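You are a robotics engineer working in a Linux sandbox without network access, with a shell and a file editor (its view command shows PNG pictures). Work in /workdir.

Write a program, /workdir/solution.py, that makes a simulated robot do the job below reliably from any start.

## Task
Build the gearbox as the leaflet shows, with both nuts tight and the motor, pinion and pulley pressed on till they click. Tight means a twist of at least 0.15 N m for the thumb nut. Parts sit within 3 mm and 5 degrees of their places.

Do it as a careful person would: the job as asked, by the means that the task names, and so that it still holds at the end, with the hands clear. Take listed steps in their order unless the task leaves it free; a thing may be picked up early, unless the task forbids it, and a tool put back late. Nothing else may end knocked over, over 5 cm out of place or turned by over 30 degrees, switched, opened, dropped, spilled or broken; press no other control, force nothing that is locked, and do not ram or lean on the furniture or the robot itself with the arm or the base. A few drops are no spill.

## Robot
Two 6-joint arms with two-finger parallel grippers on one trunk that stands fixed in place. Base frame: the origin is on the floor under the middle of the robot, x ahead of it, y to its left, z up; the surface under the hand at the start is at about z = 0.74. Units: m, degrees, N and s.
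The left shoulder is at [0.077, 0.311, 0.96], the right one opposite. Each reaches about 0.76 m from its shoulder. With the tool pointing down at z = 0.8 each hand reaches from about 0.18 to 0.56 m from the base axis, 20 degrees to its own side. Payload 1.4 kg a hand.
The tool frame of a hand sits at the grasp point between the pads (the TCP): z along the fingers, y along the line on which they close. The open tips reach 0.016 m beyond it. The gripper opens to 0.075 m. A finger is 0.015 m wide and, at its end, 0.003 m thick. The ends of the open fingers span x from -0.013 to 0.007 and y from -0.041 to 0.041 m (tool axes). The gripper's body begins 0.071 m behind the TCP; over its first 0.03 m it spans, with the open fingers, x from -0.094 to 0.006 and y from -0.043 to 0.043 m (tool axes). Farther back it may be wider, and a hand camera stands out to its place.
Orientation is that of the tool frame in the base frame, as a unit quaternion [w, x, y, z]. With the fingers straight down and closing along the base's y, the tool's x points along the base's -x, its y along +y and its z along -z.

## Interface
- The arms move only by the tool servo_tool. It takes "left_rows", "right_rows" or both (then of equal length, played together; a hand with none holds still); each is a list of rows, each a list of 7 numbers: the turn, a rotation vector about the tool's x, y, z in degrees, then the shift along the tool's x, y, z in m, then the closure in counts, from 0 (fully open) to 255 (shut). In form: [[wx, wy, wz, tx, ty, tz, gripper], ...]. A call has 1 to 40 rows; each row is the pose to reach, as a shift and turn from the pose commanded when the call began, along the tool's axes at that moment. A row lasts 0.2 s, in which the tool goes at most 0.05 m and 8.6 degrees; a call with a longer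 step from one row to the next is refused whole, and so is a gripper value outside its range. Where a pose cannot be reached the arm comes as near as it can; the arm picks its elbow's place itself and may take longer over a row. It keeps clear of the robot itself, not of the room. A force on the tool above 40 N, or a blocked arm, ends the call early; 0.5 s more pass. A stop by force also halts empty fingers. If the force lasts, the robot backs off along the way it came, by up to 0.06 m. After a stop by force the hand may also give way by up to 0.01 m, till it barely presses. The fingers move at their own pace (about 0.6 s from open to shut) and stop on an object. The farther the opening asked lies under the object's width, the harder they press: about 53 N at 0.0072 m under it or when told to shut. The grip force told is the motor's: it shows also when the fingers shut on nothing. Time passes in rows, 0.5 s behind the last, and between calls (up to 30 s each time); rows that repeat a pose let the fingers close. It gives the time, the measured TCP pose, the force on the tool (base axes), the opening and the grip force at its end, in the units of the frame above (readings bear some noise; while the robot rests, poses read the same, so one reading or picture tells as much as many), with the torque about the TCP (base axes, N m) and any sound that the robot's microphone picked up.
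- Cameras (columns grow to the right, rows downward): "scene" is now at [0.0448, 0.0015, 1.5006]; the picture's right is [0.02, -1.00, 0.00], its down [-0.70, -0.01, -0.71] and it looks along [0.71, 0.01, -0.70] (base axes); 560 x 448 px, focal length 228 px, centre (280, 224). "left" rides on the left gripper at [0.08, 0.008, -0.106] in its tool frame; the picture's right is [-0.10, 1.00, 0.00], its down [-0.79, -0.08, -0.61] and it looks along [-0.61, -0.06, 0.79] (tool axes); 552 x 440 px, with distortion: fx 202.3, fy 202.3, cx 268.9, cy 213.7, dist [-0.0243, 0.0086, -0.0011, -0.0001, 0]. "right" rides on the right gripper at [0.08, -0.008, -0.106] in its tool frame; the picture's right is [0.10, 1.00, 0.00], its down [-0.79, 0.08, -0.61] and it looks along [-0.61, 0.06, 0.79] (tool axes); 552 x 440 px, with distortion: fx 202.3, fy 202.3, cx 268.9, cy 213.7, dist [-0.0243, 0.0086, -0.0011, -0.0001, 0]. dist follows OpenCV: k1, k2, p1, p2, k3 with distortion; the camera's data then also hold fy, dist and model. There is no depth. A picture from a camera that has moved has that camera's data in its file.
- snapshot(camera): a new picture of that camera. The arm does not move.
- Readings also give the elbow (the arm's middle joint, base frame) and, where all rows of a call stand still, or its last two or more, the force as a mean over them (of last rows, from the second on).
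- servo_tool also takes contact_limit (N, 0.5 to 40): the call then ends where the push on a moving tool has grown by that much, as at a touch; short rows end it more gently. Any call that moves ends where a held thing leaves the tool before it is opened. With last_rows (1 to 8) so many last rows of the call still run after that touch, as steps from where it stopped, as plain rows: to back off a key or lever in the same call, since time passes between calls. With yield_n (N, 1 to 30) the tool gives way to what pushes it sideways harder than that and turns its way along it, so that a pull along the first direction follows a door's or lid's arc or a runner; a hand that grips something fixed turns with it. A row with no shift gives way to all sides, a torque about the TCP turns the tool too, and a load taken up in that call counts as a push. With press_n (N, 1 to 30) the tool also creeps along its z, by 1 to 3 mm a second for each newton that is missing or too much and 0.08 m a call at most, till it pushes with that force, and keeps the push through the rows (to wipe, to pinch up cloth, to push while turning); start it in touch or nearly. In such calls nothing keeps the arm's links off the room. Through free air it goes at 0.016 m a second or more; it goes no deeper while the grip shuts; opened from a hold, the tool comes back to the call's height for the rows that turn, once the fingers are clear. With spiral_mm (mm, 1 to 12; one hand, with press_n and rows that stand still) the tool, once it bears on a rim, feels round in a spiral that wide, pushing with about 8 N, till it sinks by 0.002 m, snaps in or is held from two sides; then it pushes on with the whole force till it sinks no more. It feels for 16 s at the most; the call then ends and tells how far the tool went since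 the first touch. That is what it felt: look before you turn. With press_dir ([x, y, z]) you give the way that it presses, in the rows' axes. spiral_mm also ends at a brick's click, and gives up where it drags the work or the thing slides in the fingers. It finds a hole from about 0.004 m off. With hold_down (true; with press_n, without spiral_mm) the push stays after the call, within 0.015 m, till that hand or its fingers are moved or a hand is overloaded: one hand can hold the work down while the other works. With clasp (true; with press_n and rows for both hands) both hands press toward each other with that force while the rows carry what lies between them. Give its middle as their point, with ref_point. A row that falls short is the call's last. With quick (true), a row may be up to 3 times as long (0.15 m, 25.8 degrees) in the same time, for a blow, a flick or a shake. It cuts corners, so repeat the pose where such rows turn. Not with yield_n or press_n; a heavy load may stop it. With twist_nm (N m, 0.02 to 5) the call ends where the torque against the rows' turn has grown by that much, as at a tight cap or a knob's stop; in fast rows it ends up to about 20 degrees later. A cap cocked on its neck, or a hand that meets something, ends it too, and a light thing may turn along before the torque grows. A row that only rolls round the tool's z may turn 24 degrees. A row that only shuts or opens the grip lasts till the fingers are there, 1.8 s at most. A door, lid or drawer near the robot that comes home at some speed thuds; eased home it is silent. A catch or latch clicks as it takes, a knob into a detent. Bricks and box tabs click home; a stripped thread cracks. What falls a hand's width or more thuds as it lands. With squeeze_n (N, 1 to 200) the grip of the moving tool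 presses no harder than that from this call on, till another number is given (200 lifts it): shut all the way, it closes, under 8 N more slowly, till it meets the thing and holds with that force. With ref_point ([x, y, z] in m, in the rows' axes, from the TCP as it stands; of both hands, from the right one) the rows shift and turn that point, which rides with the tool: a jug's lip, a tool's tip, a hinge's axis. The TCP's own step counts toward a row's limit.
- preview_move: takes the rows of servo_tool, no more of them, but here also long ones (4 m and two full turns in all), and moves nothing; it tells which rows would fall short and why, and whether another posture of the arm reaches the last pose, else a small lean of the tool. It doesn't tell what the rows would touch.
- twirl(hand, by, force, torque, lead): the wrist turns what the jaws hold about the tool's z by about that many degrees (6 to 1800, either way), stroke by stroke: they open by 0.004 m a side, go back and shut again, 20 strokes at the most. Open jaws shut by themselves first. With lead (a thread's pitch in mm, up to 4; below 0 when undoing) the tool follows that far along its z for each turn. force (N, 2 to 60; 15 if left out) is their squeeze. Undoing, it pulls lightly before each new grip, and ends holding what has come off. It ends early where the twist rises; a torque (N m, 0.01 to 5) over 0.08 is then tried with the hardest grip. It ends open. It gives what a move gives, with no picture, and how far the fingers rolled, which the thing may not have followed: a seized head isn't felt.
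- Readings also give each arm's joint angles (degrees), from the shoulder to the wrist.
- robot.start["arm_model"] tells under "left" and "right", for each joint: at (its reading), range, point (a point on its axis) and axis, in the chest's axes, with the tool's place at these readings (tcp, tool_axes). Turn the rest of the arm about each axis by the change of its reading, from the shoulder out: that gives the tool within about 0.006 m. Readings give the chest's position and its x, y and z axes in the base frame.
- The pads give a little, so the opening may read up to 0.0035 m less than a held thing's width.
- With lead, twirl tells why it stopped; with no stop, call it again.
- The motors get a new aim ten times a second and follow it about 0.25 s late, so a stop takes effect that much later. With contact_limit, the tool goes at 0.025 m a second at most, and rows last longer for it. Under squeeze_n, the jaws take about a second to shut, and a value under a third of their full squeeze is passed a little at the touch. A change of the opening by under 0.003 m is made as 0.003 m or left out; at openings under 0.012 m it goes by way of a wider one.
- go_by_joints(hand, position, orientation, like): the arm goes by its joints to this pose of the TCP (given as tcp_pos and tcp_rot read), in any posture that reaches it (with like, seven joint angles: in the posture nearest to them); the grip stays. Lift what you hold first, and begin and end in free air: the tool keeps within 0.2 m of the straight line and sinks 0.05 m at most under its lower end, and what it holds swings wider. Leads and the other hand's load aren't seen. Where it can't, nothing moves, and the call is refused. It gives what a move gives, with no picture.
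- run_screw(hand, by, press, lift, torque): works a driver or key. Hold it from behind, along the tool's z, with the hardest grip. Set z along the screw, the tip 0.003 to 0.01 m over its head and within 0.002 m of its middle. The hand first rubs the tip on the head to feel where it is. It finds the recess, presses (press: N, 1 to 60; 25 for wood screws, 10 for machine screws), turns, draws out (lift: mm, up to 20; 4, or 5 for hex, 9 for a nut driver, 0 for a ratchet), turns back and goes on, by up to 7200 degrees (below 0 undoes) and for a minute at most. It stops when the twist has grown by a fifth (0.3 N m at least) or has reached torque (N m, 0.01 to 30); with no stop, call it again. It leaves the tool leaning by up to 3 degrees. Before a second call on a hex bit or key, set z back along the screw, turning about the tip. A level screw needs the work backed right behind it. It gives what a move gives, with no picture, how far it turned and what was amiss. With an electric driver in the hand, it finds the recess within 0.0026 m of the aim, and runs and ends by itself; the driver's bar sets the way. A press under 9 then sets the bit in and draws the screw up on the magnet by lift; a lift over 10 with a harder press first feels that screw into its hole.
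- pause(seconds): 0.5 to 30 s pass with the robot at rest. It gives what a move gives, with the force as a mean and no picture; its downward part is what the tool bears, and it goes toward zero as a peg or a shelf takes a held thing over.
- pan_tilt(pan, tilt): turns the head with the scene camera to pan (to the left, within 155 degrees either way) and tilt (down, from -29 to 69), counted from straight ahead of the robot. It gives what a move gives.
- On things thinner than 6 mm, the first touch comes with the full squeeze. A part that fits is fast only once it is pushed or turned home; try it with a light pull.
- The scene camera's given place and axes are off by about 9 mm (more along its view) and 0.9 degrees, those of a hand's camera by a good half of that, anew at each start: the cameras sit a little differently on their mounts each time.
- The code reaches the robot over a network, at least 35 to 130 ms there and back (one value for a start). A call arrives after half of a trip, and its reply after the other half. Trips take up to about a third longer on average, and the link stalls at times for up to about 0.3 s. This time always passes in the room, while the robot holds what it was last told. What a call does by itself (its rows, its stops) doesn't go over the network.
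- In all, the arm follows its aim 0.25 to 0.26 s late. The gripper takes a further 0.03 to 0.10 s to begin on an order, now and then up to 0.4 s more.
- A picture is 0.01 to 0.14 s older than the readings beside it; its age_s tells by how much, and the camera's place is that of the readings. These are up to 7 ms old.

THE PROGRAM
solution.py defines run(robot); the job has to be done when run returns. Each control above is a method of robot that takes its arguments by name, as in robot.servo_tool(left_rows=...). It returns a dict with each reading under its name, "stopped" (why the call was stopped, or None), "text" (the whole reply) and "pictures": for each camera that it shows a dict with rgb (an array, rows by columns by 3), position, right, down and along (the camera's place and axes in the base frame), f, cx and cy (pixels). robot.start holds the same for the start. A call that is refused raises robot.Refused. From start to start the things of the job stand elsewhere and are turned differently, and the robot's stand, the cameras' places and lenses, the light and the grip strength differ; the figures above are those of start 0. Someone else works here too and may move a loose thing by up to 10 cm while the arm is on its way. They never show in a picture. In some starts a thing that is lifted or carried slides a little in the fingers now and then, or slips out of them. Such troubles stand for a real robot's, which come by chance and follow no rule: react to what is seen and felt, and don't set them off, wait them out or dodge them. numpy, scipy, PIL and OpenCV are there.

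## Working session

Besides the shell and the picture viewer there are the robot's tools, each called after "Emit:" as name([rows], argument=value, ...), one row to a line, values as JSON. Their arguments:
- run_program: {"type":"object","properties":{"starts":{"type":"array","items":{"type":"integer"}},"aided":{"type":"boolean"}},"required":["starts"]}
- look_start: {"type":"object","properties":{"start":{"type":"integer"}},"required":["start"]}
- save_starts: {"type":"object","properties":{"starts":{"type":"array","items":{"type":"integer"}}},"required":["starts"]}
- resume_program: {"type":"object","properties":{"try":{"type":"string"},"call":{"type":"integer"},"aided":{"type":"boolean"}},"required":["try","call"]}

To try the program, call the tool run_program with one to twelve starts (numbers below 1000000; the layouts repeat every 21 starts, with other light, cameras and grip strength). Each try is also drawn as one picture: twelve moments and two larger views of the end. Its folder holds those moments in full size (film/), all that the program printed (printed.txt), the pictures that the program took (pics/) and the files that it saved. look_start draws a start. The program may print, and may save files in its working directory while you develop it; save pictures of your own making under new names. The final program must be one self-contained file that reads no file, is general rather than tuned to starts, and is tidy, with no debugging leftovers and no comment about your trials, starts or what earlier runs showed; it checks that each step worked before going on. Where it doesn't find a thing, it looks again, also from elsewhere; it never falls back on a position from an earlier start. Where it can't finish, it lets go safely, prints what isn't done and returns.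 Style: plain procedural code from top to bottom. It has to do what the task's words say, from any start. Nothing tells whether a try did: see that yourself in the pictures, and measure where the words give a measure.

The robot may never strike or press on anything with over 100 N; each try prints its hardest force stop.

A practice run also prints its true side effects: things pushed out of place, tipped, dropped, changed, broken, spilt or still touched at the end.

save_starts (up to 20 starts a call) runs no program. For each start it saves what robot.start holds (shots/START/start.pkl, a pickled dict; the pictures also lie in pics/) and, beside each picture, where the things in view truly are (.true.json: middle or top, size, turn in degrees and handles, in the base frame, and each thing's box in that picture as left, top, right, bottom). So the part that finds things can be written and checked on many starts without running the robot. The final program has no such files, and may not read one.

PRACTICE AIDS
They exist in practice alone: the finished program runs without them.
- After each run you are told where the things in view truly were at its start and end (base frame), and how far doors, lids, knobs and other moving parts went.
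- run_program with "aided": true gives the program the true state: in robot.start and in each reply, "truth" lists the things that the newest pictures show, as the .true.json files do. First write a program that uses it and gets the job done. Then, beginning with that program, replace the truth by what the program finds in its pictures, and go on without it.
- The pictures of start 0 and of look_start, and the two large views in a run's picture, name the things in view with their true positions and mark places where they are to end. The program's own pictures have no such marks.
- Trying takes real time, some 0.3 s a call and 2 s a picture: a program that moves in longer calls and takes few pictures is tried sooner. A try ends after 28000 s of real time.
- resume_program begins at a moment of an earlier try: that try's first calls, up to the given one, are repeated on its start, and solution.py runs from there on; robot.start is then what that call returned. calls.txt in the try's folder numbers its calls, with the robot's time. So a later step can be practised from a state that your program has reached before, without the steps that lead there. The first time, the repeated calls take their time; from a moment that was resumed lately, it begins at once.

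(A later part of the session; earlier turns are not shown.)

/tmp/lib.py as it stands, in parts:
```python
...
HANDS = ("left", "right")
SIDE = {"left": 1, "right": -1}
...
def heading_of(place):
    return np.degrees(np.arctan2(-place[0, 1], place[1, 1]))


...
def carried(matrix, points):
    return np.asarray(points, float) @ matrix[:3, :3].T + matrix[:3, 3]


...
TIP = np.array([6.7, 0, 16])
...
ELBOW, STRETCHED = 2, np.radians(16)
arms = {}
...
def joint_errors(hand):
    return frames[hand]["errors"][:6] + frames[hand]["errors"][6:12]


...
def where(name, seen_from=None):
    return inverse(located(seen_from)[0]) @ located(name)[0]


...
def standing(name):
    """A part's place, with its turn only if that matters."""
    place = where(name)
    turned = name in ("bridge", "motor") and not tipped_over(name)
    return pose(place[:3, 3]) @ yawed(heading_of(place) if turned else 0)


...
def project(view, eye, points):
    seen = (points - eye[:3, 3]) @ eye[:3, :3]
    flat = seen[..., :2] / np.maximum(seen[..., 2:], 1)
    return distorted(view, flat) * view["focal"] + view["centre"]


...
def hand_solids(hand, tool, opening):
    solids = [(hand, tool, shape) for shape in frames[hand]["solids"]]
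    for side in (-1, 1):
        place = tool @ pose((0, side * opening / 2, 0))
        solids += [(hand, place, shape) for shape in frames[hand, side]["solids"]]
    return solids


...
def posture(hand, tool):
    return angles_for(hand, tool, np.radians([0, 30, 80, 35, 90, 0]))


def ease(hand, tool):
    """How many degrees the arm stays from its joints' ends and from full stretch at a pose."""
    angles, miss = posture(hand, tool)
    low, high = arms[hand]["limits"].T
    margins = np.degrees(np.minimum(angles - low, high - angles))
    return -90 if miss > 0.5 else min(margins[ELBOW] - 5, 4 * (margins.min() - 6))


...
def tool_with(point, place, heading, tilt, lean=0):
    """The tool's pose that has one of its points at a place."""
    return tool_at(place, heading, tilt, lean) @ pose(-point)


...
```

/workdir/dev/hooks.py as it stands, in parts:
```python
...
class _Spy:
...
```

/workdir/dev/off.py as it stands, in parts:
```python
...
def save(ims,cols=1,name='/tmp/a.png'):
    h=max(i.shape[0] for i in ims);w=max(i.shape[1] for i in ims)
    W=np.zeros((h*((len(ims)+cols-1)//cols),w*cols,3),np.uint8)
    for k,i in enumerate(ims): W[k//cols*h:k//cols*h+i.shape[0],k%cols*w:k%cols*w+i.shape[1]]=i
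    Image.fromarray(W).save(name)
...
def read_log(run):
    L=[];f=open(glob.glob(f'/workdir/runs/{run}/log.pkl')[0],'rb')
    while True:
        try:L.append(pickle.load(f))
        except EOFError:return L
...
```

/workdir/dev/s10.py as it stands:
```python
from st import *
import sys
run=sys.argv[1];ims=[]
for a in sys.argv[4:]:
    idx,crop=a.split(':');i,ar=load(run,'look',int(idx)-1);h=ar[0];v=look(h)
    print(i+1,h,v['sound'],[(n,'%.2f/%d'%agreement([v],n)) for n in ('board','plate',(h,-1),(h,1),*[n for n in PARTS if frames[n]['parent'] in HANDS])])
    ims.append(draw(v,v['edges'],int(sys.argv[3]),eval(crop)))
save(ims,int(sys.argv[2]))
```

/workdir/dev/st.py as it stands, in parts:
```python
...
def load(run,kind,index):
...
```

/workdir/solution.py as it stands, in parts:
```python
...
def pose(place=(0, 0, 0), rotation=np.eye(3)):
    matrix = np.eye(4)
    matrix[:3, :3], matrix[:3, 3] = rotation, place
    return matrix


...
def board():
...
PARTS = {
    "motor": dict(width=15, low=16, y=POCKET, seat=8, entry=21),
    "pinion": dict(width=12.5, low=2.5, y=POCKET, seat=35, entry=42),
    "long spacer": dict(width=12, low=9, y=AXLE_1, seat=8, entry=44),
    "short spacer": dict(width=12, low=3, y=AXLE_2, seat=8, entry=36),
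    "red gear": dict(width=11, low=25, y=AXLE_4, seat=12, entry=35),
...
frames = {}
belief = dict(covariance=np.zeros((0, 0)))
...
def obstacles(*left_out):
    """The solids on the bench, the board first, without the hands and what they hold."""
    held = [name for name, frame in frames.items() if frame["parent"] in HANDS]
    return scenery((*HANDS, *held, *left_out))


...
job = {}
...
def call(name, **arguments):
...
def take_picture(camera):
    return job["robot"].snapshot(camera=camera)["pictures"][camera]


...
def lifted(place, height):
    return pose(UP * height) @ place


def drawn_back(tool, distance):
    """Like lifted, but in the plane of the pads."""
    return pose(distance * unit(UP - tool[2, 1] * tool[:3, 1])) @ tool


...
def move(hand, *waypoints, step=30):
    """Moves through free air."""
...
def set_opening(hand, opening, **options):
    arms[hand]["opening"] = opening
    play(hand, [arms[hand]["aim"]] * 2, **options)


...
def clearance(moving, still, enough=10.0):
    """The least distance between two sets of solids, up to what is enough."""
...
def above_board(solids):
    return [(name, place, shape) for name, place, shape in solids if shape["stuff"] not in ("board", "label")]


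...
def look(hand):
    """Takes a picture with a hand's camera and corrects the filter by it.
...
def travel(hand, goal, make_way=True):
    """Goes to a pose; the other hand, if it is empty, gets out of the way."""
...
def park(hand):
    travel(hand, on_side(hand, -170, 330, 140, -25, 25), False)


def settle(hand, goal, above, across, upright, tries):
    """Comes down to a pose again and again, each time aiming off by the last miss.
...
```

```bash
cd /workdir; head -5 runs/016_start35/calls.txt; sed -n 272,279p runs/016_start35/calls.txt | cut -c1-150; cat > /tmp/r3.py <<'E'
import sys;sys.path.insert(0,'/workdir/dev')
from st import *
i,a=load('016_start35','fit_part',270);print(i,a)
print(where('base')[:3,3],heading_of(where('base')),[np.degrees(joint_errors(h)) for h in HANDS])
for h in HANDS:
    print(h,arms[h]['points'].round(),arms[h]['axes'].round(2),arms[h]['tool'].round(2))
    s=SIDE[h]
    for tilt in (25,35,45,55,65):
        for aside in (0,25):
            row=[]
            for lean,yaw in ((26,0),(20,0),(13,13),(15,15),(10,20),(0,26),(0,35),(17,10)):
                t=standing('bridge')@tool_with(TIP,(0,s*aside,-3),-s*(90-yaw),tilt,lean*s)
                an,m=posture(h,t);row.append('%5.1f/%3.0f'%(np.degrees(an[ELBOW]) if m<.5 else -m,ease(h,t)))
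            print(tilt,aside,*row)
E
python3 /tmp/r3.py
```

```text
1 1.1 s go_by_joints
2 2.1 s go_by_joints
3 3.3 s pan_tilt
4 3.4 s snapshot
5 6.9 s servo_tool
272 491.2 s snapshot
273 491.7 s snapshot
274 497.2 s servo_tool
275 502.8 s servo_tool
276 506.9 s servo_tool
277 507.0 s snapshot
278 507.5 s snapshot
279 510.4 s servo_tool
274 ('bridge',)
[-549.8   -27.19 -765.01] 1.8856576437016506 [array([ 1.4 ,  1.18, -1.11, -3.6 , -0.06,  2.76]), array([-2.36,  0.72,  0.22, -0.21, -0.83,  1.8 ])]
left [[  60.  300.  919.]
 [  77.  311.  960.]
 [  97.  324. 1223.]
 [ 309.  462. 1221.]
 [ 342.  484. 1147.]
 [ 309.  462. 1112.]] [[ 0.    0.   -1.  ]
 [-0.55  0.84  0.  ]
 [-0.55  0.84  0.  ]
 [-0.55  0.84  0.  ]
 [ 0.84  0.55  0.  ]
 [ 0.   -0.01  1.  ]] [[ -1.    -0.01  -0.   264.7 ]
 [ -0.01   1.     0.01 463.5 ]
 [  0.     0.01  -1.   980.8 ]
 [  0.     0.     0.     1.  ]]
25 0  -5.9/-90 -24.2/-90 -41.7/-90 -36.1/-90 -48.3/-90 -69.7/-90 -65.4/-90 -31.1/-90
25 25  25.2/  3 -17.1/-90 -34.5/-90 -28.6/-90 -41.0/-90 -63.2/-90 -58.7/-90 -23.7/-90
35 0  32.0/ 10 -13.2/-90 -22.6/-90 -16.0/-90 -25.5/-90 -43.8/-90 -36.2/-90 -13.9/-90
35 25  41.1/ 19  -7.5/-90 -16.5/-90  -9.6/-90 -19.1/-90 -38.2/-90 -30.1/-90  -7.6/-90
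45 0  41.4/ 19  -5.7/-90  -6.0/-90  24.7/  3  -4.7/-90 -19.2/-90  -8.3/-90  20.7/-10
45 25  46.7/ 25  -1.4/-90  -1.0/-90  35.8/ 14  21.5/ -7 -14.4/-90  -2.8/-90  33.8/ 12
55 0  44.2/ 22  -1.5/-90  37.3/ 15  46.6/ 24  44.0/ 22  29.9/  8  48.0/ 26  42.1/ 20
55 25  47.7/ 26  24.6/  2  42.4/ 20  50.7/ 29  48.5/ 26  37.0/ 15  52.6/ 30  46.4/ 24
65 0  42.9/ 21  17.1/-24  49.1/ 27  55.7/ 34  56.6/ 35  53.1/ 31  64.2/ 42  49.9/ 28
65 25  45.2/ 23  24.1/  2  52.0/ 30  58.5/ 36  59.5/ 37  56.2/ 34  67.3/ 45  52.6/ 30
right [[  60. -300.  919.]
 [  77. -311.  960.]
 [  96. -324. 1223.]
 [ 304. -460. 1263.]
 [ 338. -482. 1189.]
 [ 305. -461. 1154.]] [[ 0.    0.    1.  ]
 [ 0.55  0.84  0.  ]
 [ 0.55  0.84  0.  ]
 [ 0.55  0.84  0.  ]
 [-0.84  0.55 -0.01]
 [-0.   -0.01 -1.  ]] [[  -1.      0.     -0.    260.6 ]
 [   0.      1.     -0.01 -463.  ]
 [   0.     -0.01   -1.   1022.6 ]
 [   0.      0.      0.      1.  ]]
25 0 -11.8/-90 -29.1/-90 -47.0/-90 -42.0/-90 -53.5/-90 -73.0/-90 -69.3/-90 -36.9/-90
25 25  -2.3/-90 -20.1/-90 -37.9/-90 -32.7/-90 -44.5/-90 -64.8/-90 -60.8/-90 -27.6/-90
35 0  24.9/  3 -15.0/-90 -25.3/-90 -19.4/-90 -28.5/-90 -45.2/-90 -38.7/-90 -16.9/-90
35 25  39.1/ 17  -7.2/-90 -17.1/-90 -11.0/-90 -20.2/-90 -37.7/-90 -30.7/-90  -8.5/-90
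45 0  40.9/ 19  -4.1/-90  -6.0/-90  20.5/-10  -5.4/-90 -18.8/-90  -9.3/-90  18.8/-17
45 25  48.1/ 26  26.2/  4  22.7/ -2  36.5/ 14  25.2/  3 -11.8/-90  -1.7/-90  35.7/ 14
55 0  46.7/ 25  28.1/  6  39.3/ 17  46.8/ 25  44.1/ 22  32.5/ 10  46.9/ 25  43.5/ 21
55 25  52.0/ 30  37.1/ 15  46.2/ 24  52.7/ 31  50.5/ 28  41.3/ 19  53.2/ 31  49.6/ 27
65 0  48.2/ 26  35.3/ 13  51.5/ 29  56.9/ 35  57.4/ 35  54.2/ 32  63.5/ 41  52.4/ 30
65 25  52.4/ 30  40.9/ 19  56.0/ 34  61.2/ 39  61.8/ 40  58.8/ 37  67.8/ 46  56.7/ 35
```

```bash
cd /workdir; cat > /tmp/r4.py <<'E'
import os,sys
os.environ['SRC']='a-i'
sys.path.insert(0,'/workdir/dev')
from off import *
L=read_log(sys.argv[1])
for i in range(int(sys.argv[2]),int(sys.argv[3])):
    n,k,r,aims=L[i]
    T=[t for t in r.get('truth',[]) if t['name'] in sys.argv[4:]]
    print(i,n,k.get('camera',''),r['left_finger_gap'] if 'left_finger_gap' in r else '',[((np.array(t['centre'])*1000-(550,25,765)).round(1).tolist(),t['tilt'],t['yaw']) for t in T],list(r.get('pictures',{})))
E
python3 /tmp/r4.py 016_start35 286 294 "bridge bar"; python3 /tmp/r4.py 016_start35 312 333 "bridge bar" "gearbox plate"; ls runs/016_start35/pics | wc -l; ls runs/016_start35/film
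```

```text
286 servo_tool  0.0316 [([100.0, 2.0, 12.0], 0, -90.0)] []
287 servo_tool  0.0316 [([100.0, 2.0, 12.0], 0, -90.0)] []
288 servo_tool  0.0246 [([100.0, 2.0, 12.0], 0, -90.0)] []
289 servo_tool  0.0246 [([100.0, 2.0, 12.0], 0, -90.0)] []
290 servo_tool  0.0203 [([100.0, 2.0, 13.0], 1, -90.0)] []
291 servo_tool  0.0043 [([98.0, 4.0, 24.0], 65, -90.0)] []
292 servo_tool  0.014 [([94.0, 5.0, 20.0], 54, -90.0)] []
293 servo_tool  0.014 [([86.0, 5.0, 12.0], 0, -91.0)] []
312 servo_tool  0.025 [([86.0, 5.0, 12.0], 0, -91.0), ([-6.0, 3.0, 32.0], 0, -90.0)] []
313 servo_tool  0.0207 [([86.0, 5.0, 13.0], 0, -91.0), ([-6.0, 3.0, 32.0], 0, -90.0)] []
314 servo_tool  0.0207 [([84.0, 6.0, 31.0], 0, -91.0), ([-6.0, 3.0, 32.0], 0, -90.0)] []
315 snapshot left  [([84.0, 6.0, 32.0], 0, -91.0), ([-6.0, 3.0, 32.0], 0, -90.0)] ['left']
316 pause  0.0207 [([85.0, 6.0, 32.0], 0, -91.0), ([-6.0, 3.0, 32.0], 0, -90.0)] []
317 snapshot left  [([85.0, 6.0, 32.0], 0, -91.0), ([-6.0, 3.0, 32.0], 0, -90.0)] ['left']
318 servo_tool  0.0207 [([-2.0, 7.0, 73.0], 1, -90.0), ([-6.0, 3.0, 32.0], 0, -90.0)] []
319 snapshot left  [([-2.0, 7.0, 73.0], 1, -90.0), ([-6.0, 3.0, 32.0], 0, -90.0)] ['left']
320 snapshot right  [([-3.0, 7.0, 72.0], 1, -90.0), ([-6.0, 3.0, 32.0], 0, -90.0)] ['right']
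321 servo_tool  0.0207 [([-7.0, 3.0, 67.0], 1, -90.0), ([-6.0, 3.0, 32.0], 0, -90.0)] []
322 servo_tool  0.0207 [([-6.0, 2.0, 72.0], 1, -90.0), ([-6.0, 3.0, 32.0], 0, -90.0)] []
323 servo_tool  0.0207 [([-6.0, 4.0, 71.0], 1, -90.0), ([-6.0, 3.0, 32.0], 0, -90.0)] []
324 servo_tool  0.0207 [([-6.0, 4.0, 65.0], 1, -90.0), ([-6.0, 3.0, 32.0], 0, -90.0)] []
325 servo_tool  0.0207 [([-6.0, 4.0, 57.0], 2, -90.0), ([-6.0, 3.0, 32.0], 0, -90.0)] []
326 servo_tool  0.0183 [([-4.0, 3.0, 53.0], 16, -90.0), ([-5.0, 3.0, 33.0], 2, -90.0)] []
327 servo_tool  0.0039 [([0.0, 8.0, 50.0], 66, -90.0), ([-60.0, 6.0, 21.0], 118, -88.0)] []
328 servo_tool  0.014 [([-6.0, 8.0, 2.0], 0, -92.0), ([-60.0, 6.0, 21.0], 119, -88.0)] []
329 servo_tool  0.014 [([-6.0, 8.0, 2.0], 0, -92.0), ([-60.0, 6.0, 21.0], 119, -88.0)] []
330 servo_tool  0.0749 [([-6.0, 8.0, 2.0], 0, -92.0), ([-60.0, 6.0, 21.0], 119, -88.0)] []
331 snapshot left  [([-6.0, 8.0, 2.0], 0, -92.0), ([-60.0, 6.0, 21.0], 119, -88.0)] ['left']
332 pause  0.0749 [([-6.0, 8.0, 2.0], 0, -92.0), ([-60.0, 6.0, 21.0], 119, -88.0)] []
346
00_0s.png
01_43s.png
02_84s.png
03_130s.png
04_163s.png
05_209s.png
06_266s.png
07_334s.png
08_417s.png
09_579s.png
10_728s.png
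11_895s.png
```

```bash
cd /workdir/dev; python3 s10.py 016_start35 2 4 '283:(190,130,370,250)' '316:(190,130,370,250)' '320:(190,130,370,250)' '321:(190,130,370,250)' | cut -c1-200
```

```text
296 left True [('board', '0.75/342'), ('plate', '0.72/144'), (('left', -1), '0.80/11'), (('left', 1), '1.00/22')]
      look failed left 0.02
316 left True [('board', '0.81/170'), ('plate', '0.38/220'), (('left', -1), '0.86/7'), (('left', 1), '1.00/16'), ('bridge', '0.91/224')]
320 left True [('board', '0.84/237'), ('plate', '0.92/110'), (('left', -1), '0.75/4'), (('left', 1), '1.00/16'), ('bridge', '0.94/218')]
321 right True [('board', '0.82/250'), ('plate', '0.91/51'), (('right', -1), '1.00/24'), (('right', 1), '0.89/24'), ('bridge', '0.23/56')]
```

View /tmp/a.png

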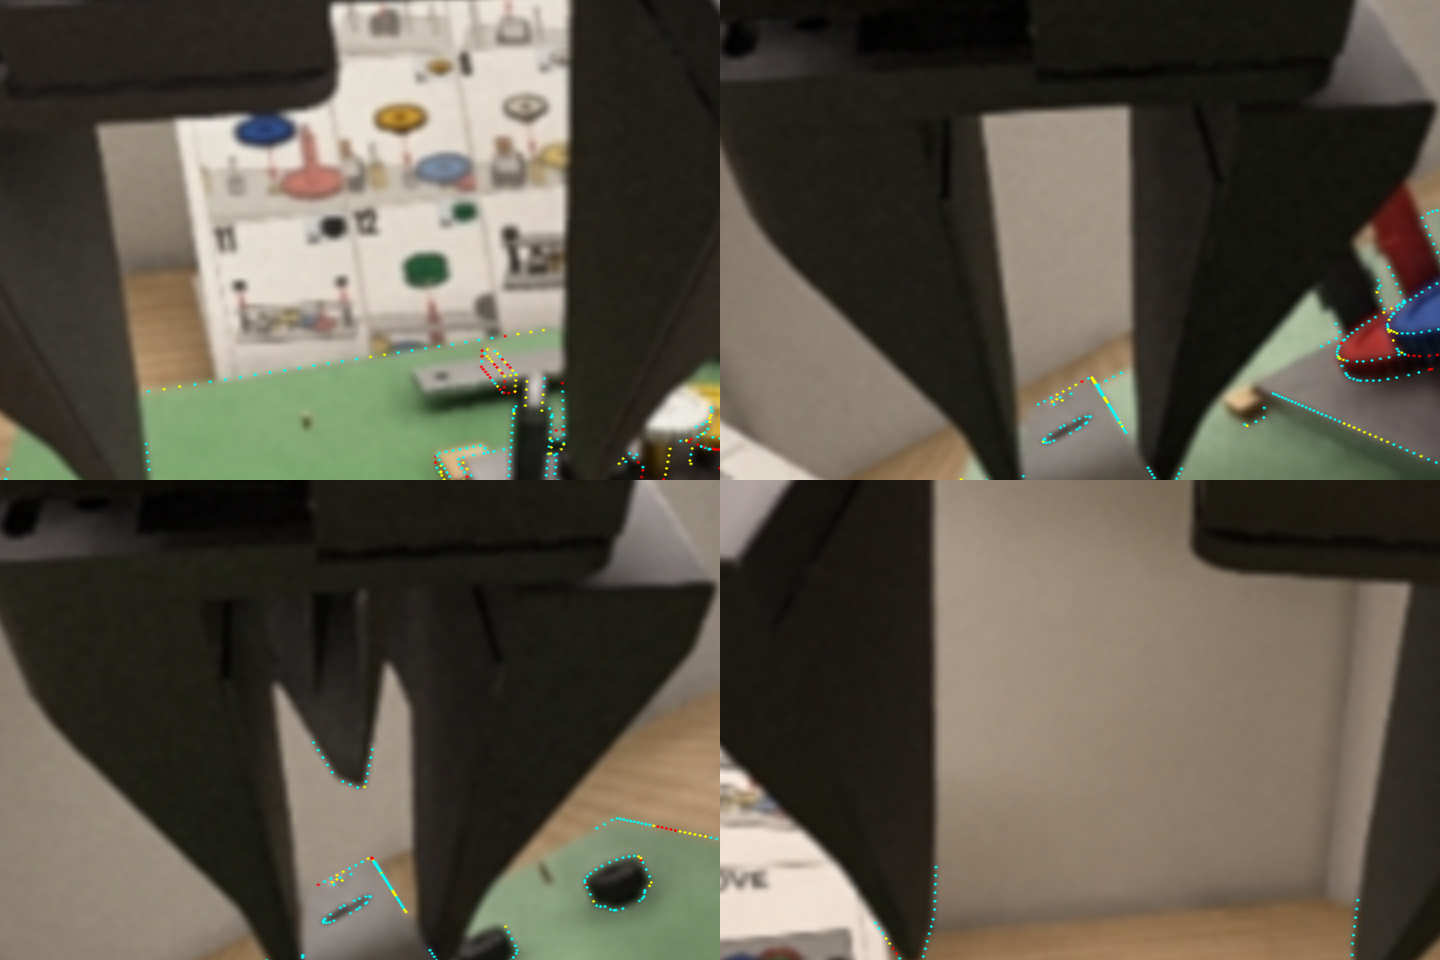

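```bash
cd /workdir; cat > /tmp/r3.py <<'E'
import sys;sys.path.insert(0,'/workdir/dev')
from st import *
i,a=load('016_start35','fit_part',270)
print(np.degrees(arms['left']['limits']).round())
h='left';s=1
combos=((26,0),(20,10),(17,17),(12,20),(12,25),(8,25),(8,30),(0,30),(0,35),(0,45))
print(combos)
for tilt in (45,48,51,-25,-30):
    for aside in (0,25,45):
        row=[]
        for lean,yaw in combos:
            if tilt>0: t=standing('bridge')@tool_with(TIP,(0,s*aside,-3),-s*(90-yaw),tilt,lean*s)
            else: t=standing('bridge')@tool_with(np.array([-4.3,0,16]),(0,s*aside,-3),s*(90+yaw),tilt,-lean*s)
            an,m=posture(h,t);low=min(carried(p,sh['corners'])[:,2].min() for _,p,sh in hand_solids(h,t,30)[:4])
            row.append('%5.1f/%3.0f/%2.0f'%(np.degrees(an[ELBOW]) if m<.5 else -m,ease(h,t),low))
        print(tilt,aside,*row,np.degrees(an).round())
E
python3 /tmp/r3.py; python3 -c "
import json,glob
for t in json.load(open(sorted(glob.glob('/workdir/shots/0/pics/*scene.true.json'))[0])):
    if 'leaf' in t['name'] or 'board' in t['name'] or 'bridge' in t['name']: print(t)
"; ls shots/0 shots/0/pics
```

```text
[[-148.  173.]
 [ -88.  118.]
 [  17.  175.]
 [ -88.   88.]
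 [   2.  178.]
 [-118.  118.]]
((26, 0), (20, 10), (17, 17), (12, 20), (12, 25), (8, 25), (8, 30), (0, 30), (0, 35), (0, 45))
45 0  41.4/ 19/21  37.8/ 16/23  38.0/ 16/23  17.1/-24/24  32.3/ 10/24  -3.7/-90/25  23.6/  1/25 -14.1/-90/26  -8.3/-90/26  22.4/ -3/26 [ 21.  82.  22.  37.  73. -20.]
45 25  46.7/ 25/21  44.3/ 22/23  44.9/ 23/23  33.5/ 11/24  41.0/ 19/24  26.1/  4/25  36.2/ 14/25  -9.0/-90/26  -2.8/-90/26  36.1/ 14/26 [ 19.  76.  36.  31.  71. -22.]
45 45  49.7/ 28/21  48.0/ 26/23  48.9/ 27/23  39.2/ 17/24  45.7/ 24/24  34.1/ 12/25  41.7/ 20/25  -5.5/-90/26  22.9/ -1/26  41.9/ 20/26 [ 17.  73.  42.  28.  70. -24.]
48 0  42.8/ 21/15  42.2/ 20/16  43.9/ 22/16  33.6/ 11/17  41.4/ 19/17  28.5/  6/18  37.8/ 16/18  -6.6/-90/19  17.1/-24/19  39.6/ 17/19 [ 21.  75.  40.  24.  72. -20.]
48 25  47.4/ 25/15  47.5/ 25/16  49.4/ 27/16  41.1/ 19/17  47.5/ 25/17  37.8/ 16/18  44.8/ 23/18  -1.7/-90/19  32.9/ 11/19  46.5/ 24/19 [ 18.  71.  47.  22.  70. -21.]
48 45  50.0/ 28/15  50.6/ 28/16  52.7/ 31/16  45.1/ 23/17  51.2/ 29/17  42.4/ 20/18  48.8/ 27/18  25.3/  3/19  38.5/ 16/19  50.6/ 28/19 [ 17.  69.  51.  20.  69. -23.]
51 0  43.7/ 22/ 8  45.6/ 23/ 9  48.4/ 26/ 9  41.1/ 19/10  47.7/ 26/10  39.0/ 17/11  45.8/ 24/11  21.9/ -5/12  36.7/ 15/12  48.7/ 27/12 [ 20.  71.  49.  16.  71. -19.]
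51 25  47.7/ 26/ 8  50.1/ 28/ 9  53.0/ 31/ 9  46.6/ 24/10  52.7/ 31/10  45.0/ 23/11  51.1/ 29/11  33.7/ 12/12  43.3/ 21/12  54.0/ 32/12 [ 18.  69.  54.  14.  69. -21.]
51 45  50.0/ 28/ 8  52.8/ 31/ 9  55.8/ 34/ 9  49.8/ 28/10  55.8/ 34/10  48.4/ 26/11  54.4/ 32/11  38.4/ 16/12  47.0/ 25/12  57.3/ 35/12 [ 16.  67.  57.  13.  67. -22.]
-25 0  31.0/  9/13  27.8/ -7/20  30.3/-38/23  -4.7/-90/28  22.8/-75/28  -7.8/-90/32  -2.3/-90/32 -18.3/-90/40 -11.9/-90/40  -1.4/-90/40 [ 20.  85.  17.  59.  79. 154.]
-25 25  38.4/ 16/13  37.0/  2/20  39.0/-29/23  21.5/-45/28  35.4/-66/28  -2.5/-90/32  29.7/-90/32 -13.4/-90/40  -6.6/-90/40  32.1/-160/40 [ 18.  78.  32.  52.  79. 152.]
-25 45  42.2/ 20/13  41.5/  9/20  43.5/-22/23  31.4/-37/28  40.8/-59/28  23.6/-60/32  36.6/-83/32 -10.1/-90/40  -3.1/-90/40  38.6/-153/40 [ 16.  75.  39.  49.  78. 150.]
-30 0  31.1/  9/ 4  35.3/ -5/10  40.1/-36/13  29.0/-53/18  40.0/-74/18  25.4/-77/22  37.9/-99/22  -7.0/-90/29  20.8/-127/29  43.1/-171/29 [ 20.  74.  43.  40.  77. 155.]
-30 25  37.5/ 15/ 4  41.3/  4/10  45.7/-27/13  37.3/-43/18  45.9/-65/18  35.3/-68/22  44.3/-90/22  -2.5/-90/29  33.4/-117/29  49.0/-162/29 [ 17.  71.  49.  37.  76. 152.]
-30 45  40.8/ 19/ 4  44.7/ 12/10  48.9/-20/13  41.4/-36/18  49.3/-58/18  39.8/-60/22  47.9/-82/22  20.5/-86/29  38.4/-109/29  52.5/-154/29 [ 15.  69.  53.  36.  75. 151.]
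shots/0:
pics
start.pkl

shots/0/pics:
000_left.json
000_left.png
000_left.true.json
000_right.json
000_right.png
000_right.true.json
000_scene.json
000_scene.png
000_scene.true.jsonTraceback (most recent call last):
  File "<string>", line 4, in <module>
    if 'leaf' in t['name'] or 'board' in t['name'] or 'bridge' in t['name']: print(t)
                 ~^^^^^^^^
TypeError: string indices must be integers, not 'str'
```

```bash
cd /workdir; cat > dev/res.py <<'E'
# res.py RUN INDEX experiment : builds a solution that goes on from the kept state of fit_part at INDEX
import sys,pickle,base64,zlib,glob
run,index,x=sys.argv[1],int(sys.argv[2]),sys.argv[3]
ST,PIC=pickle.load(open(f'/workdir/runs/{run}/states.pkl','rb'))
n,i,a,fr,cov,ar,pa=next(s for s in ST if s[0]=='fit_part' and s[1]>=index)
L=[];f=open(f'/workdir/runs/{run}/log.pkl','rb')
while len(L)<=i: L.append(pickle.load(f))
reply=next(L[m][2] for m in range(i-1,-1,-1) if L[m][0]!='snapshot');reply={k:v for k,v in reply.items() if k!='pictures'}
blob=base64.b64encode(zlib.compress(pickle.dumps((a,fr,cov,ar,pa,reply)))).decode()
src=''.join(open(f).read() for f in sorted(glob.glob('/workdir/src/[a-z]_*.py')))+open('/workdir/dev/hooks.py').read()+open('/workdir/dev/common.py').read()
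src+=f'''
def restore(robot):
    import base64,zlib
    a,fr,cov,ar,pa,reply=_pk.loads(zlib.decompress(base64.b64decode("{blob}")))
    frames.update(fr);belief['covariance']=cov;arms.update(ar)
    for k in PARTS: PARTS[k].update({{x:pa[k][x] for x in ('tried','fast','missed at')}})
    if 'pegs' not in frames:
        n=len(board());frames['pegs']=dict(parent=None,local=pose(),solids=frames['board']['solids'][n:]);frames['board']['solids']=board()
    job.update(robot=_Spy(robot),reply=reply);return a[0]
'''+open(f'/workdir/dev/{x}.py').read()
open('/workdir/solution.py','w').write(src);compile(src,'s','exec');print('resume at call',i-1,a,len(blob))
E
cat > dev/y1.py <<'E'
def tb(tag):
    T=[t for t in job.get('truth',[]) if t['name']=='bridge bar'];h=job['h'];w=where(h)
    print(tag,[((np.array(t['centre'])*1000-(550,25,765)).round(1).tolist(),t['tilt'],t['yaw']) for t in T],'gap',arms[h]['gap'],'F',job['reply'][h+'_ft_force'],'elbow %.1f'%np.degrees(arms[h]['angles'][2]),'tip',carried(w,TIP),'y',np.degrees(np.arcsin(w[1:3,1])))
def run(robot):
    restore(robot);name='bridge';hand=job['h']='left';s=SIDE[hand]
    tilt,lean,yaw,aside,low=48,10,26,25,-5
    grip=tool_with(TIP,(0,s*aside,low),-s*(90-yaw),tilt,lean*s)
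    print('room',clearance(hand_solids(hand,standing(name)@grip,42),above_board(obstacles(name)),30),ease(hand,standing(name)@grip))
    arm=arms[hand];arm.update(grip=grip,opening=42,above=40)
    travel(hand,drawn_back(standing(name)@grip,40));park('right');look(hand);tb('above')
    move(hand,drawn_back(standing(name)@grip,33),standing(name)@grip,step=10);look(hand);tb('down')
    goal=standing(name)@grip;settle(hand,goal,drawn_back(goal,6),2,1.4,5);tb('settled')
    set_opening(hand,0,squeeze_n=200);tb('shut')
    call('pause',seconds=1);tb('pause');take_picture(hand)
    for k in range(3):
        set_opening(hand,arm['gap']+8);tb('open')
        set_opening(hand,0,squeeze_n=200);tb('shut')
    move(hand,lifted(where(hand),22),step=10);tb('lifted');take_picture(hand)
E
python3 dev/res.py 016_start35 274 y1
```

```text
resume at call 273 ('bridge',) 291836
```

Emit:
resume_program(try="016_start35", call=273, aided=true)

```text
start 35: the program ran to its end; ended at 522 s after 20 calls; force stops 0; side effects: gbx bridge is still touched; picture: runs/017_start35/film.png
truly, at the start (base frame, m): white double gear middle [0.547, 0.27, 0.772], turned -90.0 degrees; yellow double gear middle [0.629, 0.27, 0.772], turned -90.0 degrees; blue double gear middle [0.465, 0.27, 0.772], turned -90.0 degrees; red output gear middle [0.465, -0.22, 0.79], turned -90.0 degrees; long spacer middle [0.575, 0.19, 0.774], turned -90.0 degrees; short spacer middle [0.635, 0.19, 0.77], turned -90.0 degrees; pillar sleeve middle [0.575, -0.145, 0.785], turned -90.0 degrees; pillar sleeve middle [0.635, -0.145, 0.785], turned -90.0 degrees; bridge bar middle [0.65, 0.027, 0.777], turned -90.0 degrees; gearbox motor middle [0.455, 0.19, 0.782], turned -90.0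 degrees; pinion gear middle [0.515, 0.19, 0.778], turned -90.0 degrees; thumb nut middle [0.455, -0.145, 0.772], turned -90.0 degrees; thumb nut middle [0.515, -0.145, 0.772], turned -90.0 degrees; output pulley middle [0.56, -0.22, 0.771], turned -90.0 degrees
truly, at the end (base frame, m): white double gear middle [0.544, 0.067, 0.799], turned -140.0 degrees; yellow double gear middle [0.544, 0.04, 0.791], turned -140.0 degrees; blue double gear middle [0.544, 0.012, 0.783], turned -100.0 degrees; red output gear middle [0.544, -0.018, 0.802], turned -91.0 degrees; long spacer middle [0.544, 0.066, 0.782], turned -39.0 degrees; short spacer middle [0.544, 0.041, 0.778], turned -89.0 degrees; pillar sleeve middle [0.544, 0.121, 0.793], turned -98.0 degrees; pillar sleeve middle [0.544, -0.065, 0.793], turned -91.0 degrees; bridge bar middle [0.658, 0.032, 0.787], turned -64.0 degrees; gearbox motor middle [0.544, 0.091, 0.79], turned -91.0 degrees; pinion gear middle [0.544, 0.091, 0.805], turned -99.0 degrees; thumb nut middle [0.455, -0.145, 0.772], turned -90.0 degrees; thumb nut middle [0.515, -0.145, 0.772], turned -90.0 degrees; output pulley middle [0.56, -0.22, 0.771], turned -90.0 degrees; gearbox plate middle [0.544, 0.028, 0.797], turned -90.0 degrees; gearbox board middle [0.55, 0.025, 0.759], turned -90.0 degrees
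room 7.271068730861003 22.321745033192045
above [([100.0, 2.0, 12.0], 0, -90.0)] gap 42.1 F [-0.5, -0.2, 0.8] elbow 47.3 tip [90.88 23.11 44.95] y [25.55  9.71]
down [([100.0, 2.0, 12.0], 0, -90.0)] gap 42.1 F [-4.8, 1.8, 0.5] elbow 44.4 tip [97.19 26.18  4.78] y [25.57  9.78]
settled [([99.0, 3.0, 12.0], 0, -89.0)] gap 42.1 F [-8.6, 1.2, 2.7] elbow 44.1 tip [101.66  28.57   5.11] y [25.75 10.27]
shut [([112.0, 6.0, 12.0], 3, -64.0)] gap 21.1 F [-4.3, 0.7, 2.3] elbow 43.1 tip [103.76  27.28   7.36] y [25.27 10.8 ]
pause [([112.0, 6.0, 12.0], 3, -64.0)] gap 21.1 F [-5.3, 1.2, 1.2] elbow 43.1 tip [103.76  27.28   7.36] y [25.27 10.8 ]
open [([113.0, 6.0, 9.0], 4, -64.0)] gap 28.9 F [-11.0, 2.6, 1.3] elbow 43.1 tip [102.95  27.79   6.27] y [25.25 10.58]
shut [([112.0, 6.0, 9.0], 4, -64.0)] gap 21.1 F [-0.7, -0.4, 1.9] elbow 43.7 tip [102.86  27.8    6.54] y [25.16 10.8 ]
open [([113.0, 6.0, 9.0], 4, -64.0)] gap 29.3 F [-0.7, -0.1, 0.9] elbow 44.2 tip [102.02  27.9    4.52] y [25.28 10.69]
shut [([112.0, 6.0, 9.0], 4, -64.0)] gap 21.1 F [-1.7, -0.3, 1.5] elbow 43.9 tip [102.42  28.4    4.32] y [25.25 10.6 ]
open [([112.0, 6.0, 9.0], 4, -64.0)] gap 29.3 F [-4.5, 0.3, 2.0] elbow 43.3 tip [102.63  28.32   4.2 ] y [25.23 10.56]
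shut [([112.0, 6.0, 9.0], 4, -64.0)] gap 21.1 F [-2.7, 0.0, 1.2] elbow 43.4 tip [102.65  28.73   4.2 ] y [25.23 10.56]
lifted [([107.0, 7.0, 22.0], 5, -64.0)] gap 21.1 F [-0.2, -0.5, -2.5] elbow 41.1 tip [99.68 29.84 18.92] y [25.24  9.53]
```

```bash
cd /workdir; ls runs/017_start35/pics | tail -4; python3 - <<'E'
import json
from PIL import Image
d=json.load(open('/workdir/shots/0/pics/000_scene.true.json'));print(type(d),list(d)[:5])
for t in (d.get('things') or list(d.values())[0]):
    if isinstance(t,dict) and ('leaf' in t['name'] or 'board' in t['name']): print(t)
im=Image.open('/workdir/runs/017_start35/film.png');w,h=im.size
import glob
f=sorted(glob.glob('/workdir/runs/017_start35/pics/*left.png'))[-1]
a=Image.open(f).rotate(180).resize((828,660));b=im.crop((0,h-400,w//2,h)).crop((200,100,440,280)).resize((880,660),Image.BICUBIC)
W=Image.new('RGB',(1708,660));W.paste(a,(0,0));W.paste(b,(828,0));W.save('/tmp/a.png')
E
```

```text
323_left.json
323_left.png
332_left.json
332_left.png
<class 'dict'> ['time_s', 'things']
{'name': 'gearbox board', 'centre': [0.55, 0.025, 0.759], 'size': [0.6, 0.29, 0.039], 'yaw': -90.0, 'tilt': 0, 'foot_top_z': [0.74, 0.779], 'box': [188, 240, 364, 310]}
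```

View /tmp/a.png

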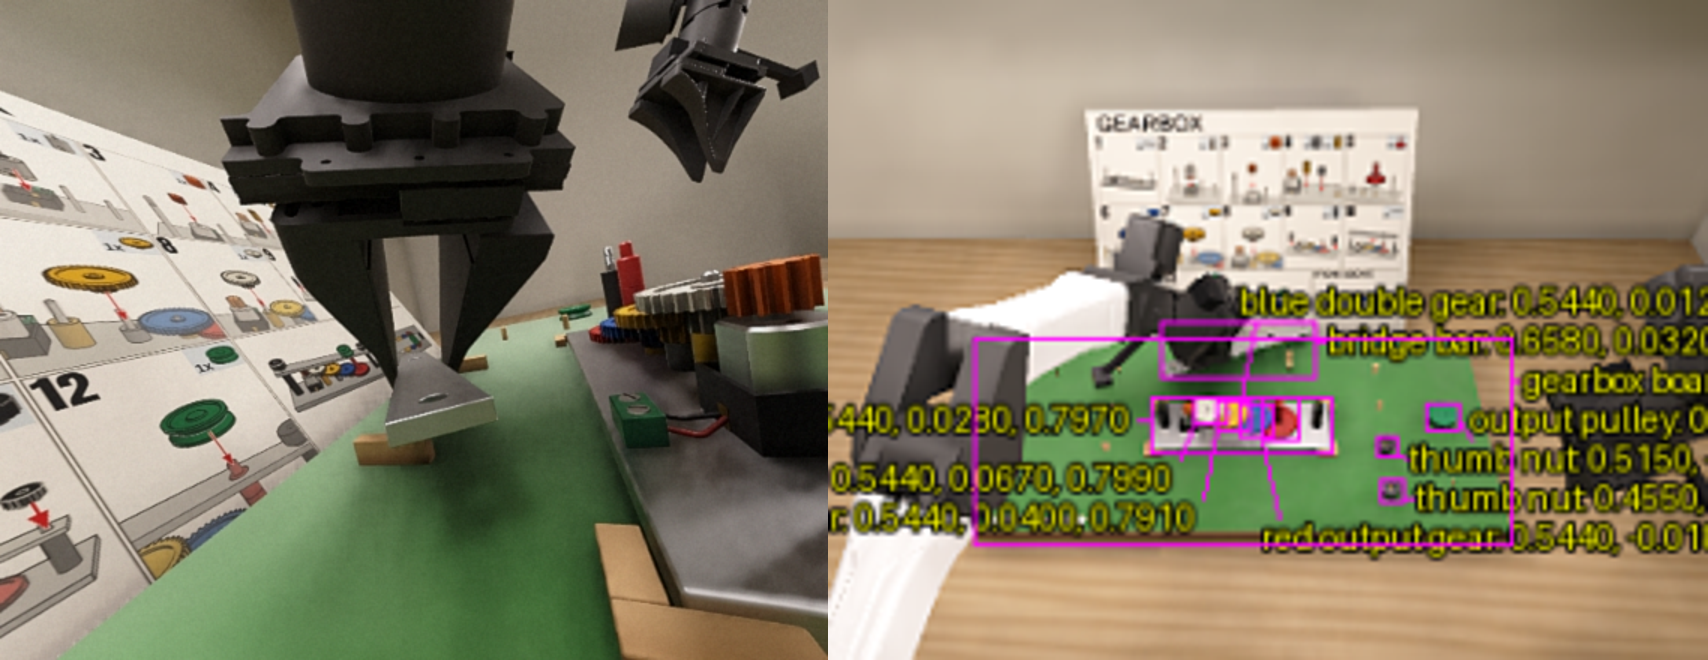

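```bash
cd /workdir; cat > /tmp/r5.py <<'E'
import sys;sys.path.insert(0,'/workdir/dev')
from st import *
ims=[]
for idx in (13,15):
    i,ar=load('016_start37','look',idx-1);v=look(ar[0]);im=(np.clip(v['light'],0,1)**(1/2.2)*255).astype(np.uint8)
    im=cv2.resize(im,None,fx=2,fy=2,interpolation=cv2.INTER_CUBIC)
    for x in range(150,240,10):
        p=project(v,v['eye'],np.array([(x,y,-25.) for y in np.linspace(-300,300,40)]))
        cv2.polylines(im,[((p+.5)*2).astype(np.int32)],False,(255,0,0) if x%50 else (0,0,255),1)
    ims.append(im[::-1,::-1][:600])
save(ims,1)
E
python3 /tmp/r5.py
```

```text
(no output)
```

View /tmp/a.png

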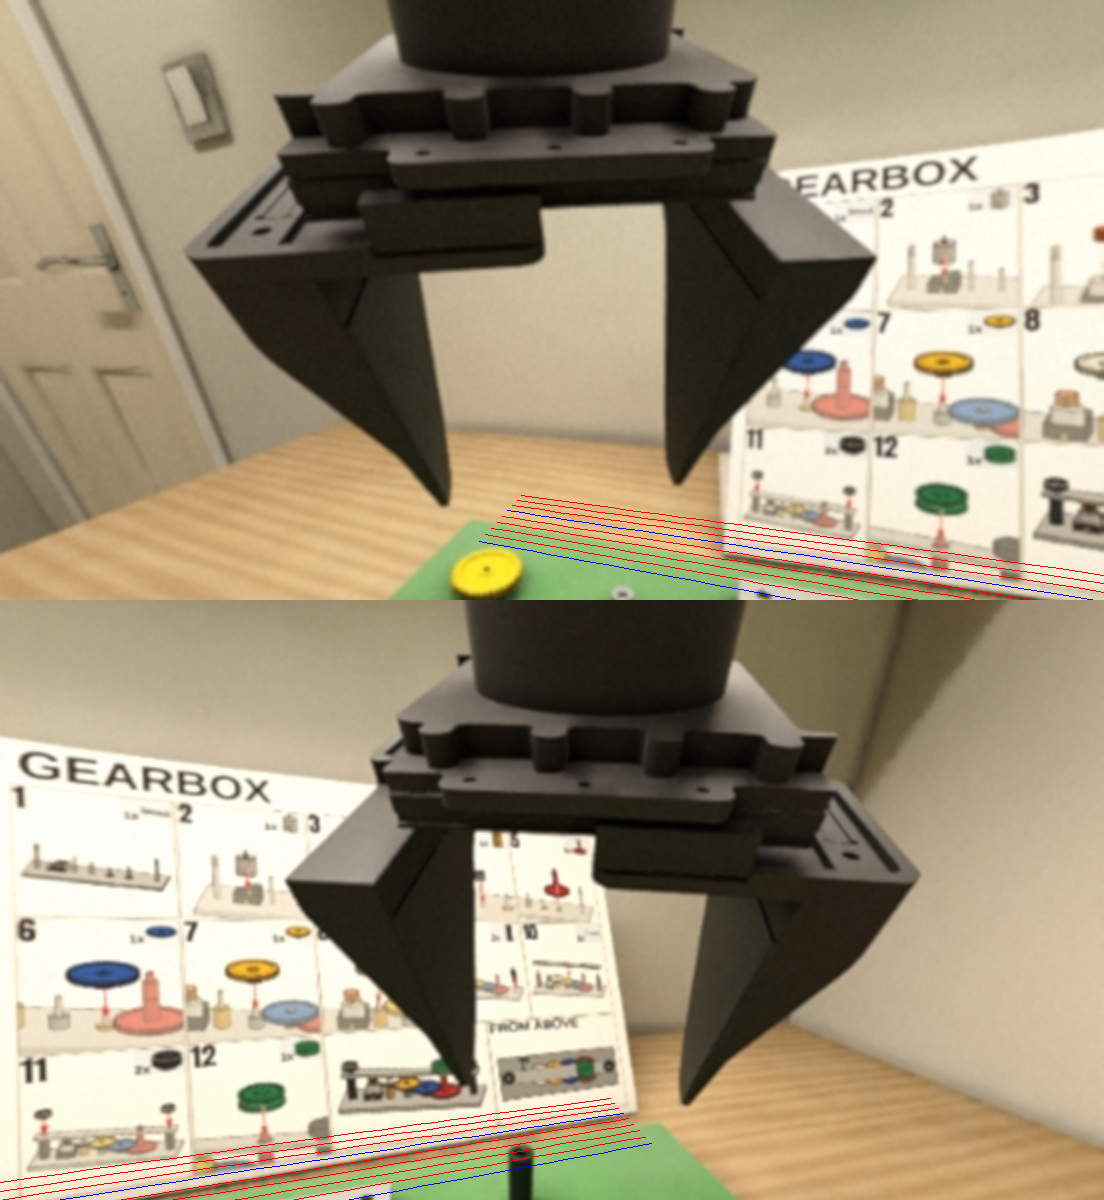

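```bash
cd /workdir; cat dev/ed.py; grep -n "def \|bridge" dev/mock.py | head -60; sed -n '/def close/,/^    def [a-z]*(/p' dev/mock.py | head -60
```

```text
import re
def sub(f,a,b,n=1):
    f='/workdir/src/'+f if '/' not in f else f
    s=open(f).read();assert s.count(a)>=1,(f,a);open(f,'w').write(s.replace(a,b) if n==0 else s.replace(a,b,n))
def func(f,name,new):
    f='/workdir/src/'+f if '/' not in f else f
    s=open(f).read();i=s.index('def %s('%name);m=re.search(r'\n\n\n(?=\S)',s[i:]);j=i+m.start() if m else len(s.rstrip())
    new=new.strip('\n')
    open(f,'w').write(s[:i]+new+s[j:] if new else s[:i].rstrip('\n')+s[j:])
7:exec(open('/workdir/dev/common.py').read().split('def truth')[0])
16:def tool(h): return B@forward(h,A[h]['q']+A[h]['err'])[0]
17:def seatp(n): return PL@pose((0,PARTS[n]['y'],PARTS[n]['seat']))
18:def pin_of(n):
20:def rgb(stuff,top):
22:def render(pic,eye):
35:def drop(n,lying=False):
41:    rest=pose(rotation=turn((np.radians(RESTS[n][1]),0,0))) if n!='bridge' and (lying or R[2,2]<.9) else pose()
45:    x,y=P[n][:2,3];g=8 if abs(x+5)<35 and abs(y-2.5)<107 else 10 if n=='bridge' and abs(x-100)<14 else 0
47:def step(h,goal,closure):
106:def reply(stop=None,pics={}):
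117:    def pan_tilt(s,**k): return reply()
118:    def pause(s,**k): return reply()
119:    def go_by_joints(s,hand,position,orientation,like):
121:    def servo_tool(s,**k):
132:    def snapshot(s,camera):
```

```bash
cd /workdir; sed -n 33,105p dev/mock.py | cut -c1-220
```

```text
RAYS={};BO=board();PLS=plate();PALM={h:palm(SIDE[h]) for h in HANDS};FI={s:finger(s) for s in(-1,1)}
S=dict(clock=0,heard=None,on={},z={})
def drop(n,lying=False):
    s=pin_of(n)
    if S['on'].get(n):
        z=S['z'].get(n,s[2,3]) if 'nut' in n else s[2,3] if n in clicked or not (n in PRESSED) else P[n][2,3]
        P[n]=pose((*s[:2,3],z))@yawed(heading_of(P[n]));return
    R=P[n][:3,:3];yaw=heading_of(P[n])
    rest=pose(rotation=turn((np.radians(RESTS[n][1]),0,0))) if n!='bridge' and (lying or R[2,2]<.9) else pose()
    if R[2,2]<.9: yaw=np.degrees(np.arctan2(R[0,2],-R[1,2]))
    if R[2,2]<-.9 and n not in('motor','red gear'): rest=pose(rotation=turn((np.pi,0,0)))
    if R[2,2]<-.9 and n in EITHER_WAY: rest=pose()
    x,y=P[n][:2,3];g=8 if abs(x+5)<35 and abs(y-2.5)<107 else 10 if n=='bridge' and abs(x-100)<14 else 0
    P[n]=pose((x,y,g-carried(rest,corners_of(n))[:,2].min()))@yawed(yaw)@rest
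def step(h,goal,closure):
    a=A[h];a['aim']=backward(h,goal,a['aim'])[0]
    lo,hi=arms[h]['limits'].T
    if ((a['aim']<lo)|(a['aim']>hi)).any(): print('MOCK limit',h,np.degrees(a['aim']).round(),'at %.0f'%S['clock'])
    a['q']=np.clip(a['q'],a['aim']-DRAG,a['aim']+DRAG);want=75*(1-closure/255);stop=None
    if h in held:
        n,loc=held[h];T=tool(h)@loc;s=pin_of(n);off=T[:3,3]-s[:3,3];ent=PARTS[n]['entry'];fix=np.zeros(3)
        if T[2,3]>ent+.2: S['on'][n]=False
        if T[2,3]<ent and np.hypot(*off[:2])<.8: S['on'][n]=True
        if S['on'].get(n):
            fix[:2]=-off[:2];floor=s[2,3]
            if (n in PRESSED) and n not in clicked:
                if T[2,3]<floor-2.5: clicked.add(n);S['heard']='snap'
                else: floor+=3
            if 'nut' in n:
                dy=(heading_of(T)-heading_of(P[n])+180)%360-180
                z=S['z'].get(n,ent-5.5)+dy/360*3;S['mz']=S.get('mz',0)+.1 if z<s[2,3] and dy<-.5 else S.get('mz',0)
                S['z'][n]=floor=np.clip(z,s[2,3],ent-5.5);fix[2]=floor-T[2,3] if T[2,3]<ent-4.5 else 0
            else: fix[2]=max(0,floor-T[2,3])
        elif np.hypot(*off[:2])<6: fix[2]=max(0,ent-T[2,3])
        else: fix[2]=max(0,-carried(T,corners_of(n))[:,2].min())
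        for it in range(3 if fix.any() else 0):
            tw=forward(h,a['q']+a['err'])[1];now=(tool(h)@loc)[:3,3]
            if not it: tgt=now+fix
            J=(tw[:3]-cross_matrix(now+(550,25,765))@tw[3:])[fix!=0];W=np.diag(1/STIFFNESS)
            a['q']=a['q']+W@J.T@np.linalg.solve(J@W@J.T,(tgt-now)[fix!=0])
        P[n]=tool(h)@loc
        far=np.linalg.norm(P[n][:2,3]-S['from'][:2])
        for t in list(TR):
            kind,who=t.split(':')[:2]
            if who==n and far>30 and kind in('slide','drop','topple','flip'):
                TR.remove(t);print('MOCK',t)
                if kind=='slide': held[h]=n,pose((2,0,3),turn((0,.14,0)))@loc
                else:
                    del held[h];a['gap']=0;stop='the held thing left the tool'
                    if kind=='flip': P[n]=P[n]@pose(rotation=turn((np.pi,0,0)))
                    if len(t.split(':'))>2: x,y,yaw=eval(t.split(':')[2]);P[n]=pose((x,y,0))@yawed(yaw)@(pose(rotation=turn((np.pi,0,0))) if kind=='flip' else pose())
                    drop(n,kind=='topple')
        if h in held and want>a['gap']+1: del held[h];drop(n);S['mz']=0
    if h not in held:
        T=tool(h)
        if want<a['gap']:
            for n in P:
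                c=carried(inverse(T)@P[n],np.vstack([s['ribs'] for s in SHAPES[n]]+[np.linspace(s['corners'],s['corners']*(1,1,0)+UP*s['middle'][2],4).reshape(-1,3) for s in SHAPES[n]]))
                m=(c[:,2]<16)&(c[:,2]>-6)&(c[:,0]<7)&(c[:,0]>-4.3-(16-c[:,2])*.9)&(abs(c[:,1])<a['gap']/2+1)
                if m.sum()>1 and np.ptp(c[m,1])>max(want,4):
                    loc=inverse(T)@P[n];loc[1,3]-=(c[m,1].max()+c[m,1].min())/2;held[h]=n,loc;a['gap']=np.ptp(c[m,1])-1.5;S['from']=P[n][:3,3].copy();break
        if h not in held: a['gap']=want
        for t in list(TR):
            kind,who=t.split(':')[:2]
            if kind=='move' and np.linalg.norm(T[:3,3]-P[who][:3,3])<70:
                TR.remove(t);print('MOCK',t);x,y,yaw=eval(t.split(':')[2]);P[who]=pose((x,y,0))@yawed(yaw);drop(who)
    # collisions of the hand
    T=tool(h);hs=[(h,T,s) for s in PALM[h]]+[(h,T@pose((0,sd*(a['gap']/2+1),0)),s) for sd in(-1,1) for s in FI[sd]]
    if T[2,3]<110:
        rest=[('b',pose(),s) for s in BO]+[('p',PL,s) for s in PLS]+[(n,P[n],s) for n in P for s in SHAPES[n] if n!=held.get(h,[0])[0]]
        c=clearance(hs,rest,0)
        if c<-.7 and S['clock']>S.get('hit',0)+5: S['hit']=S['clock'];print('MOCK hit %s %.1f'%(h,c),{x[0] for x in rest if clearance(hs,[x],0)<-.7},'at %.0f'%S['clock'])
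    return stop
```

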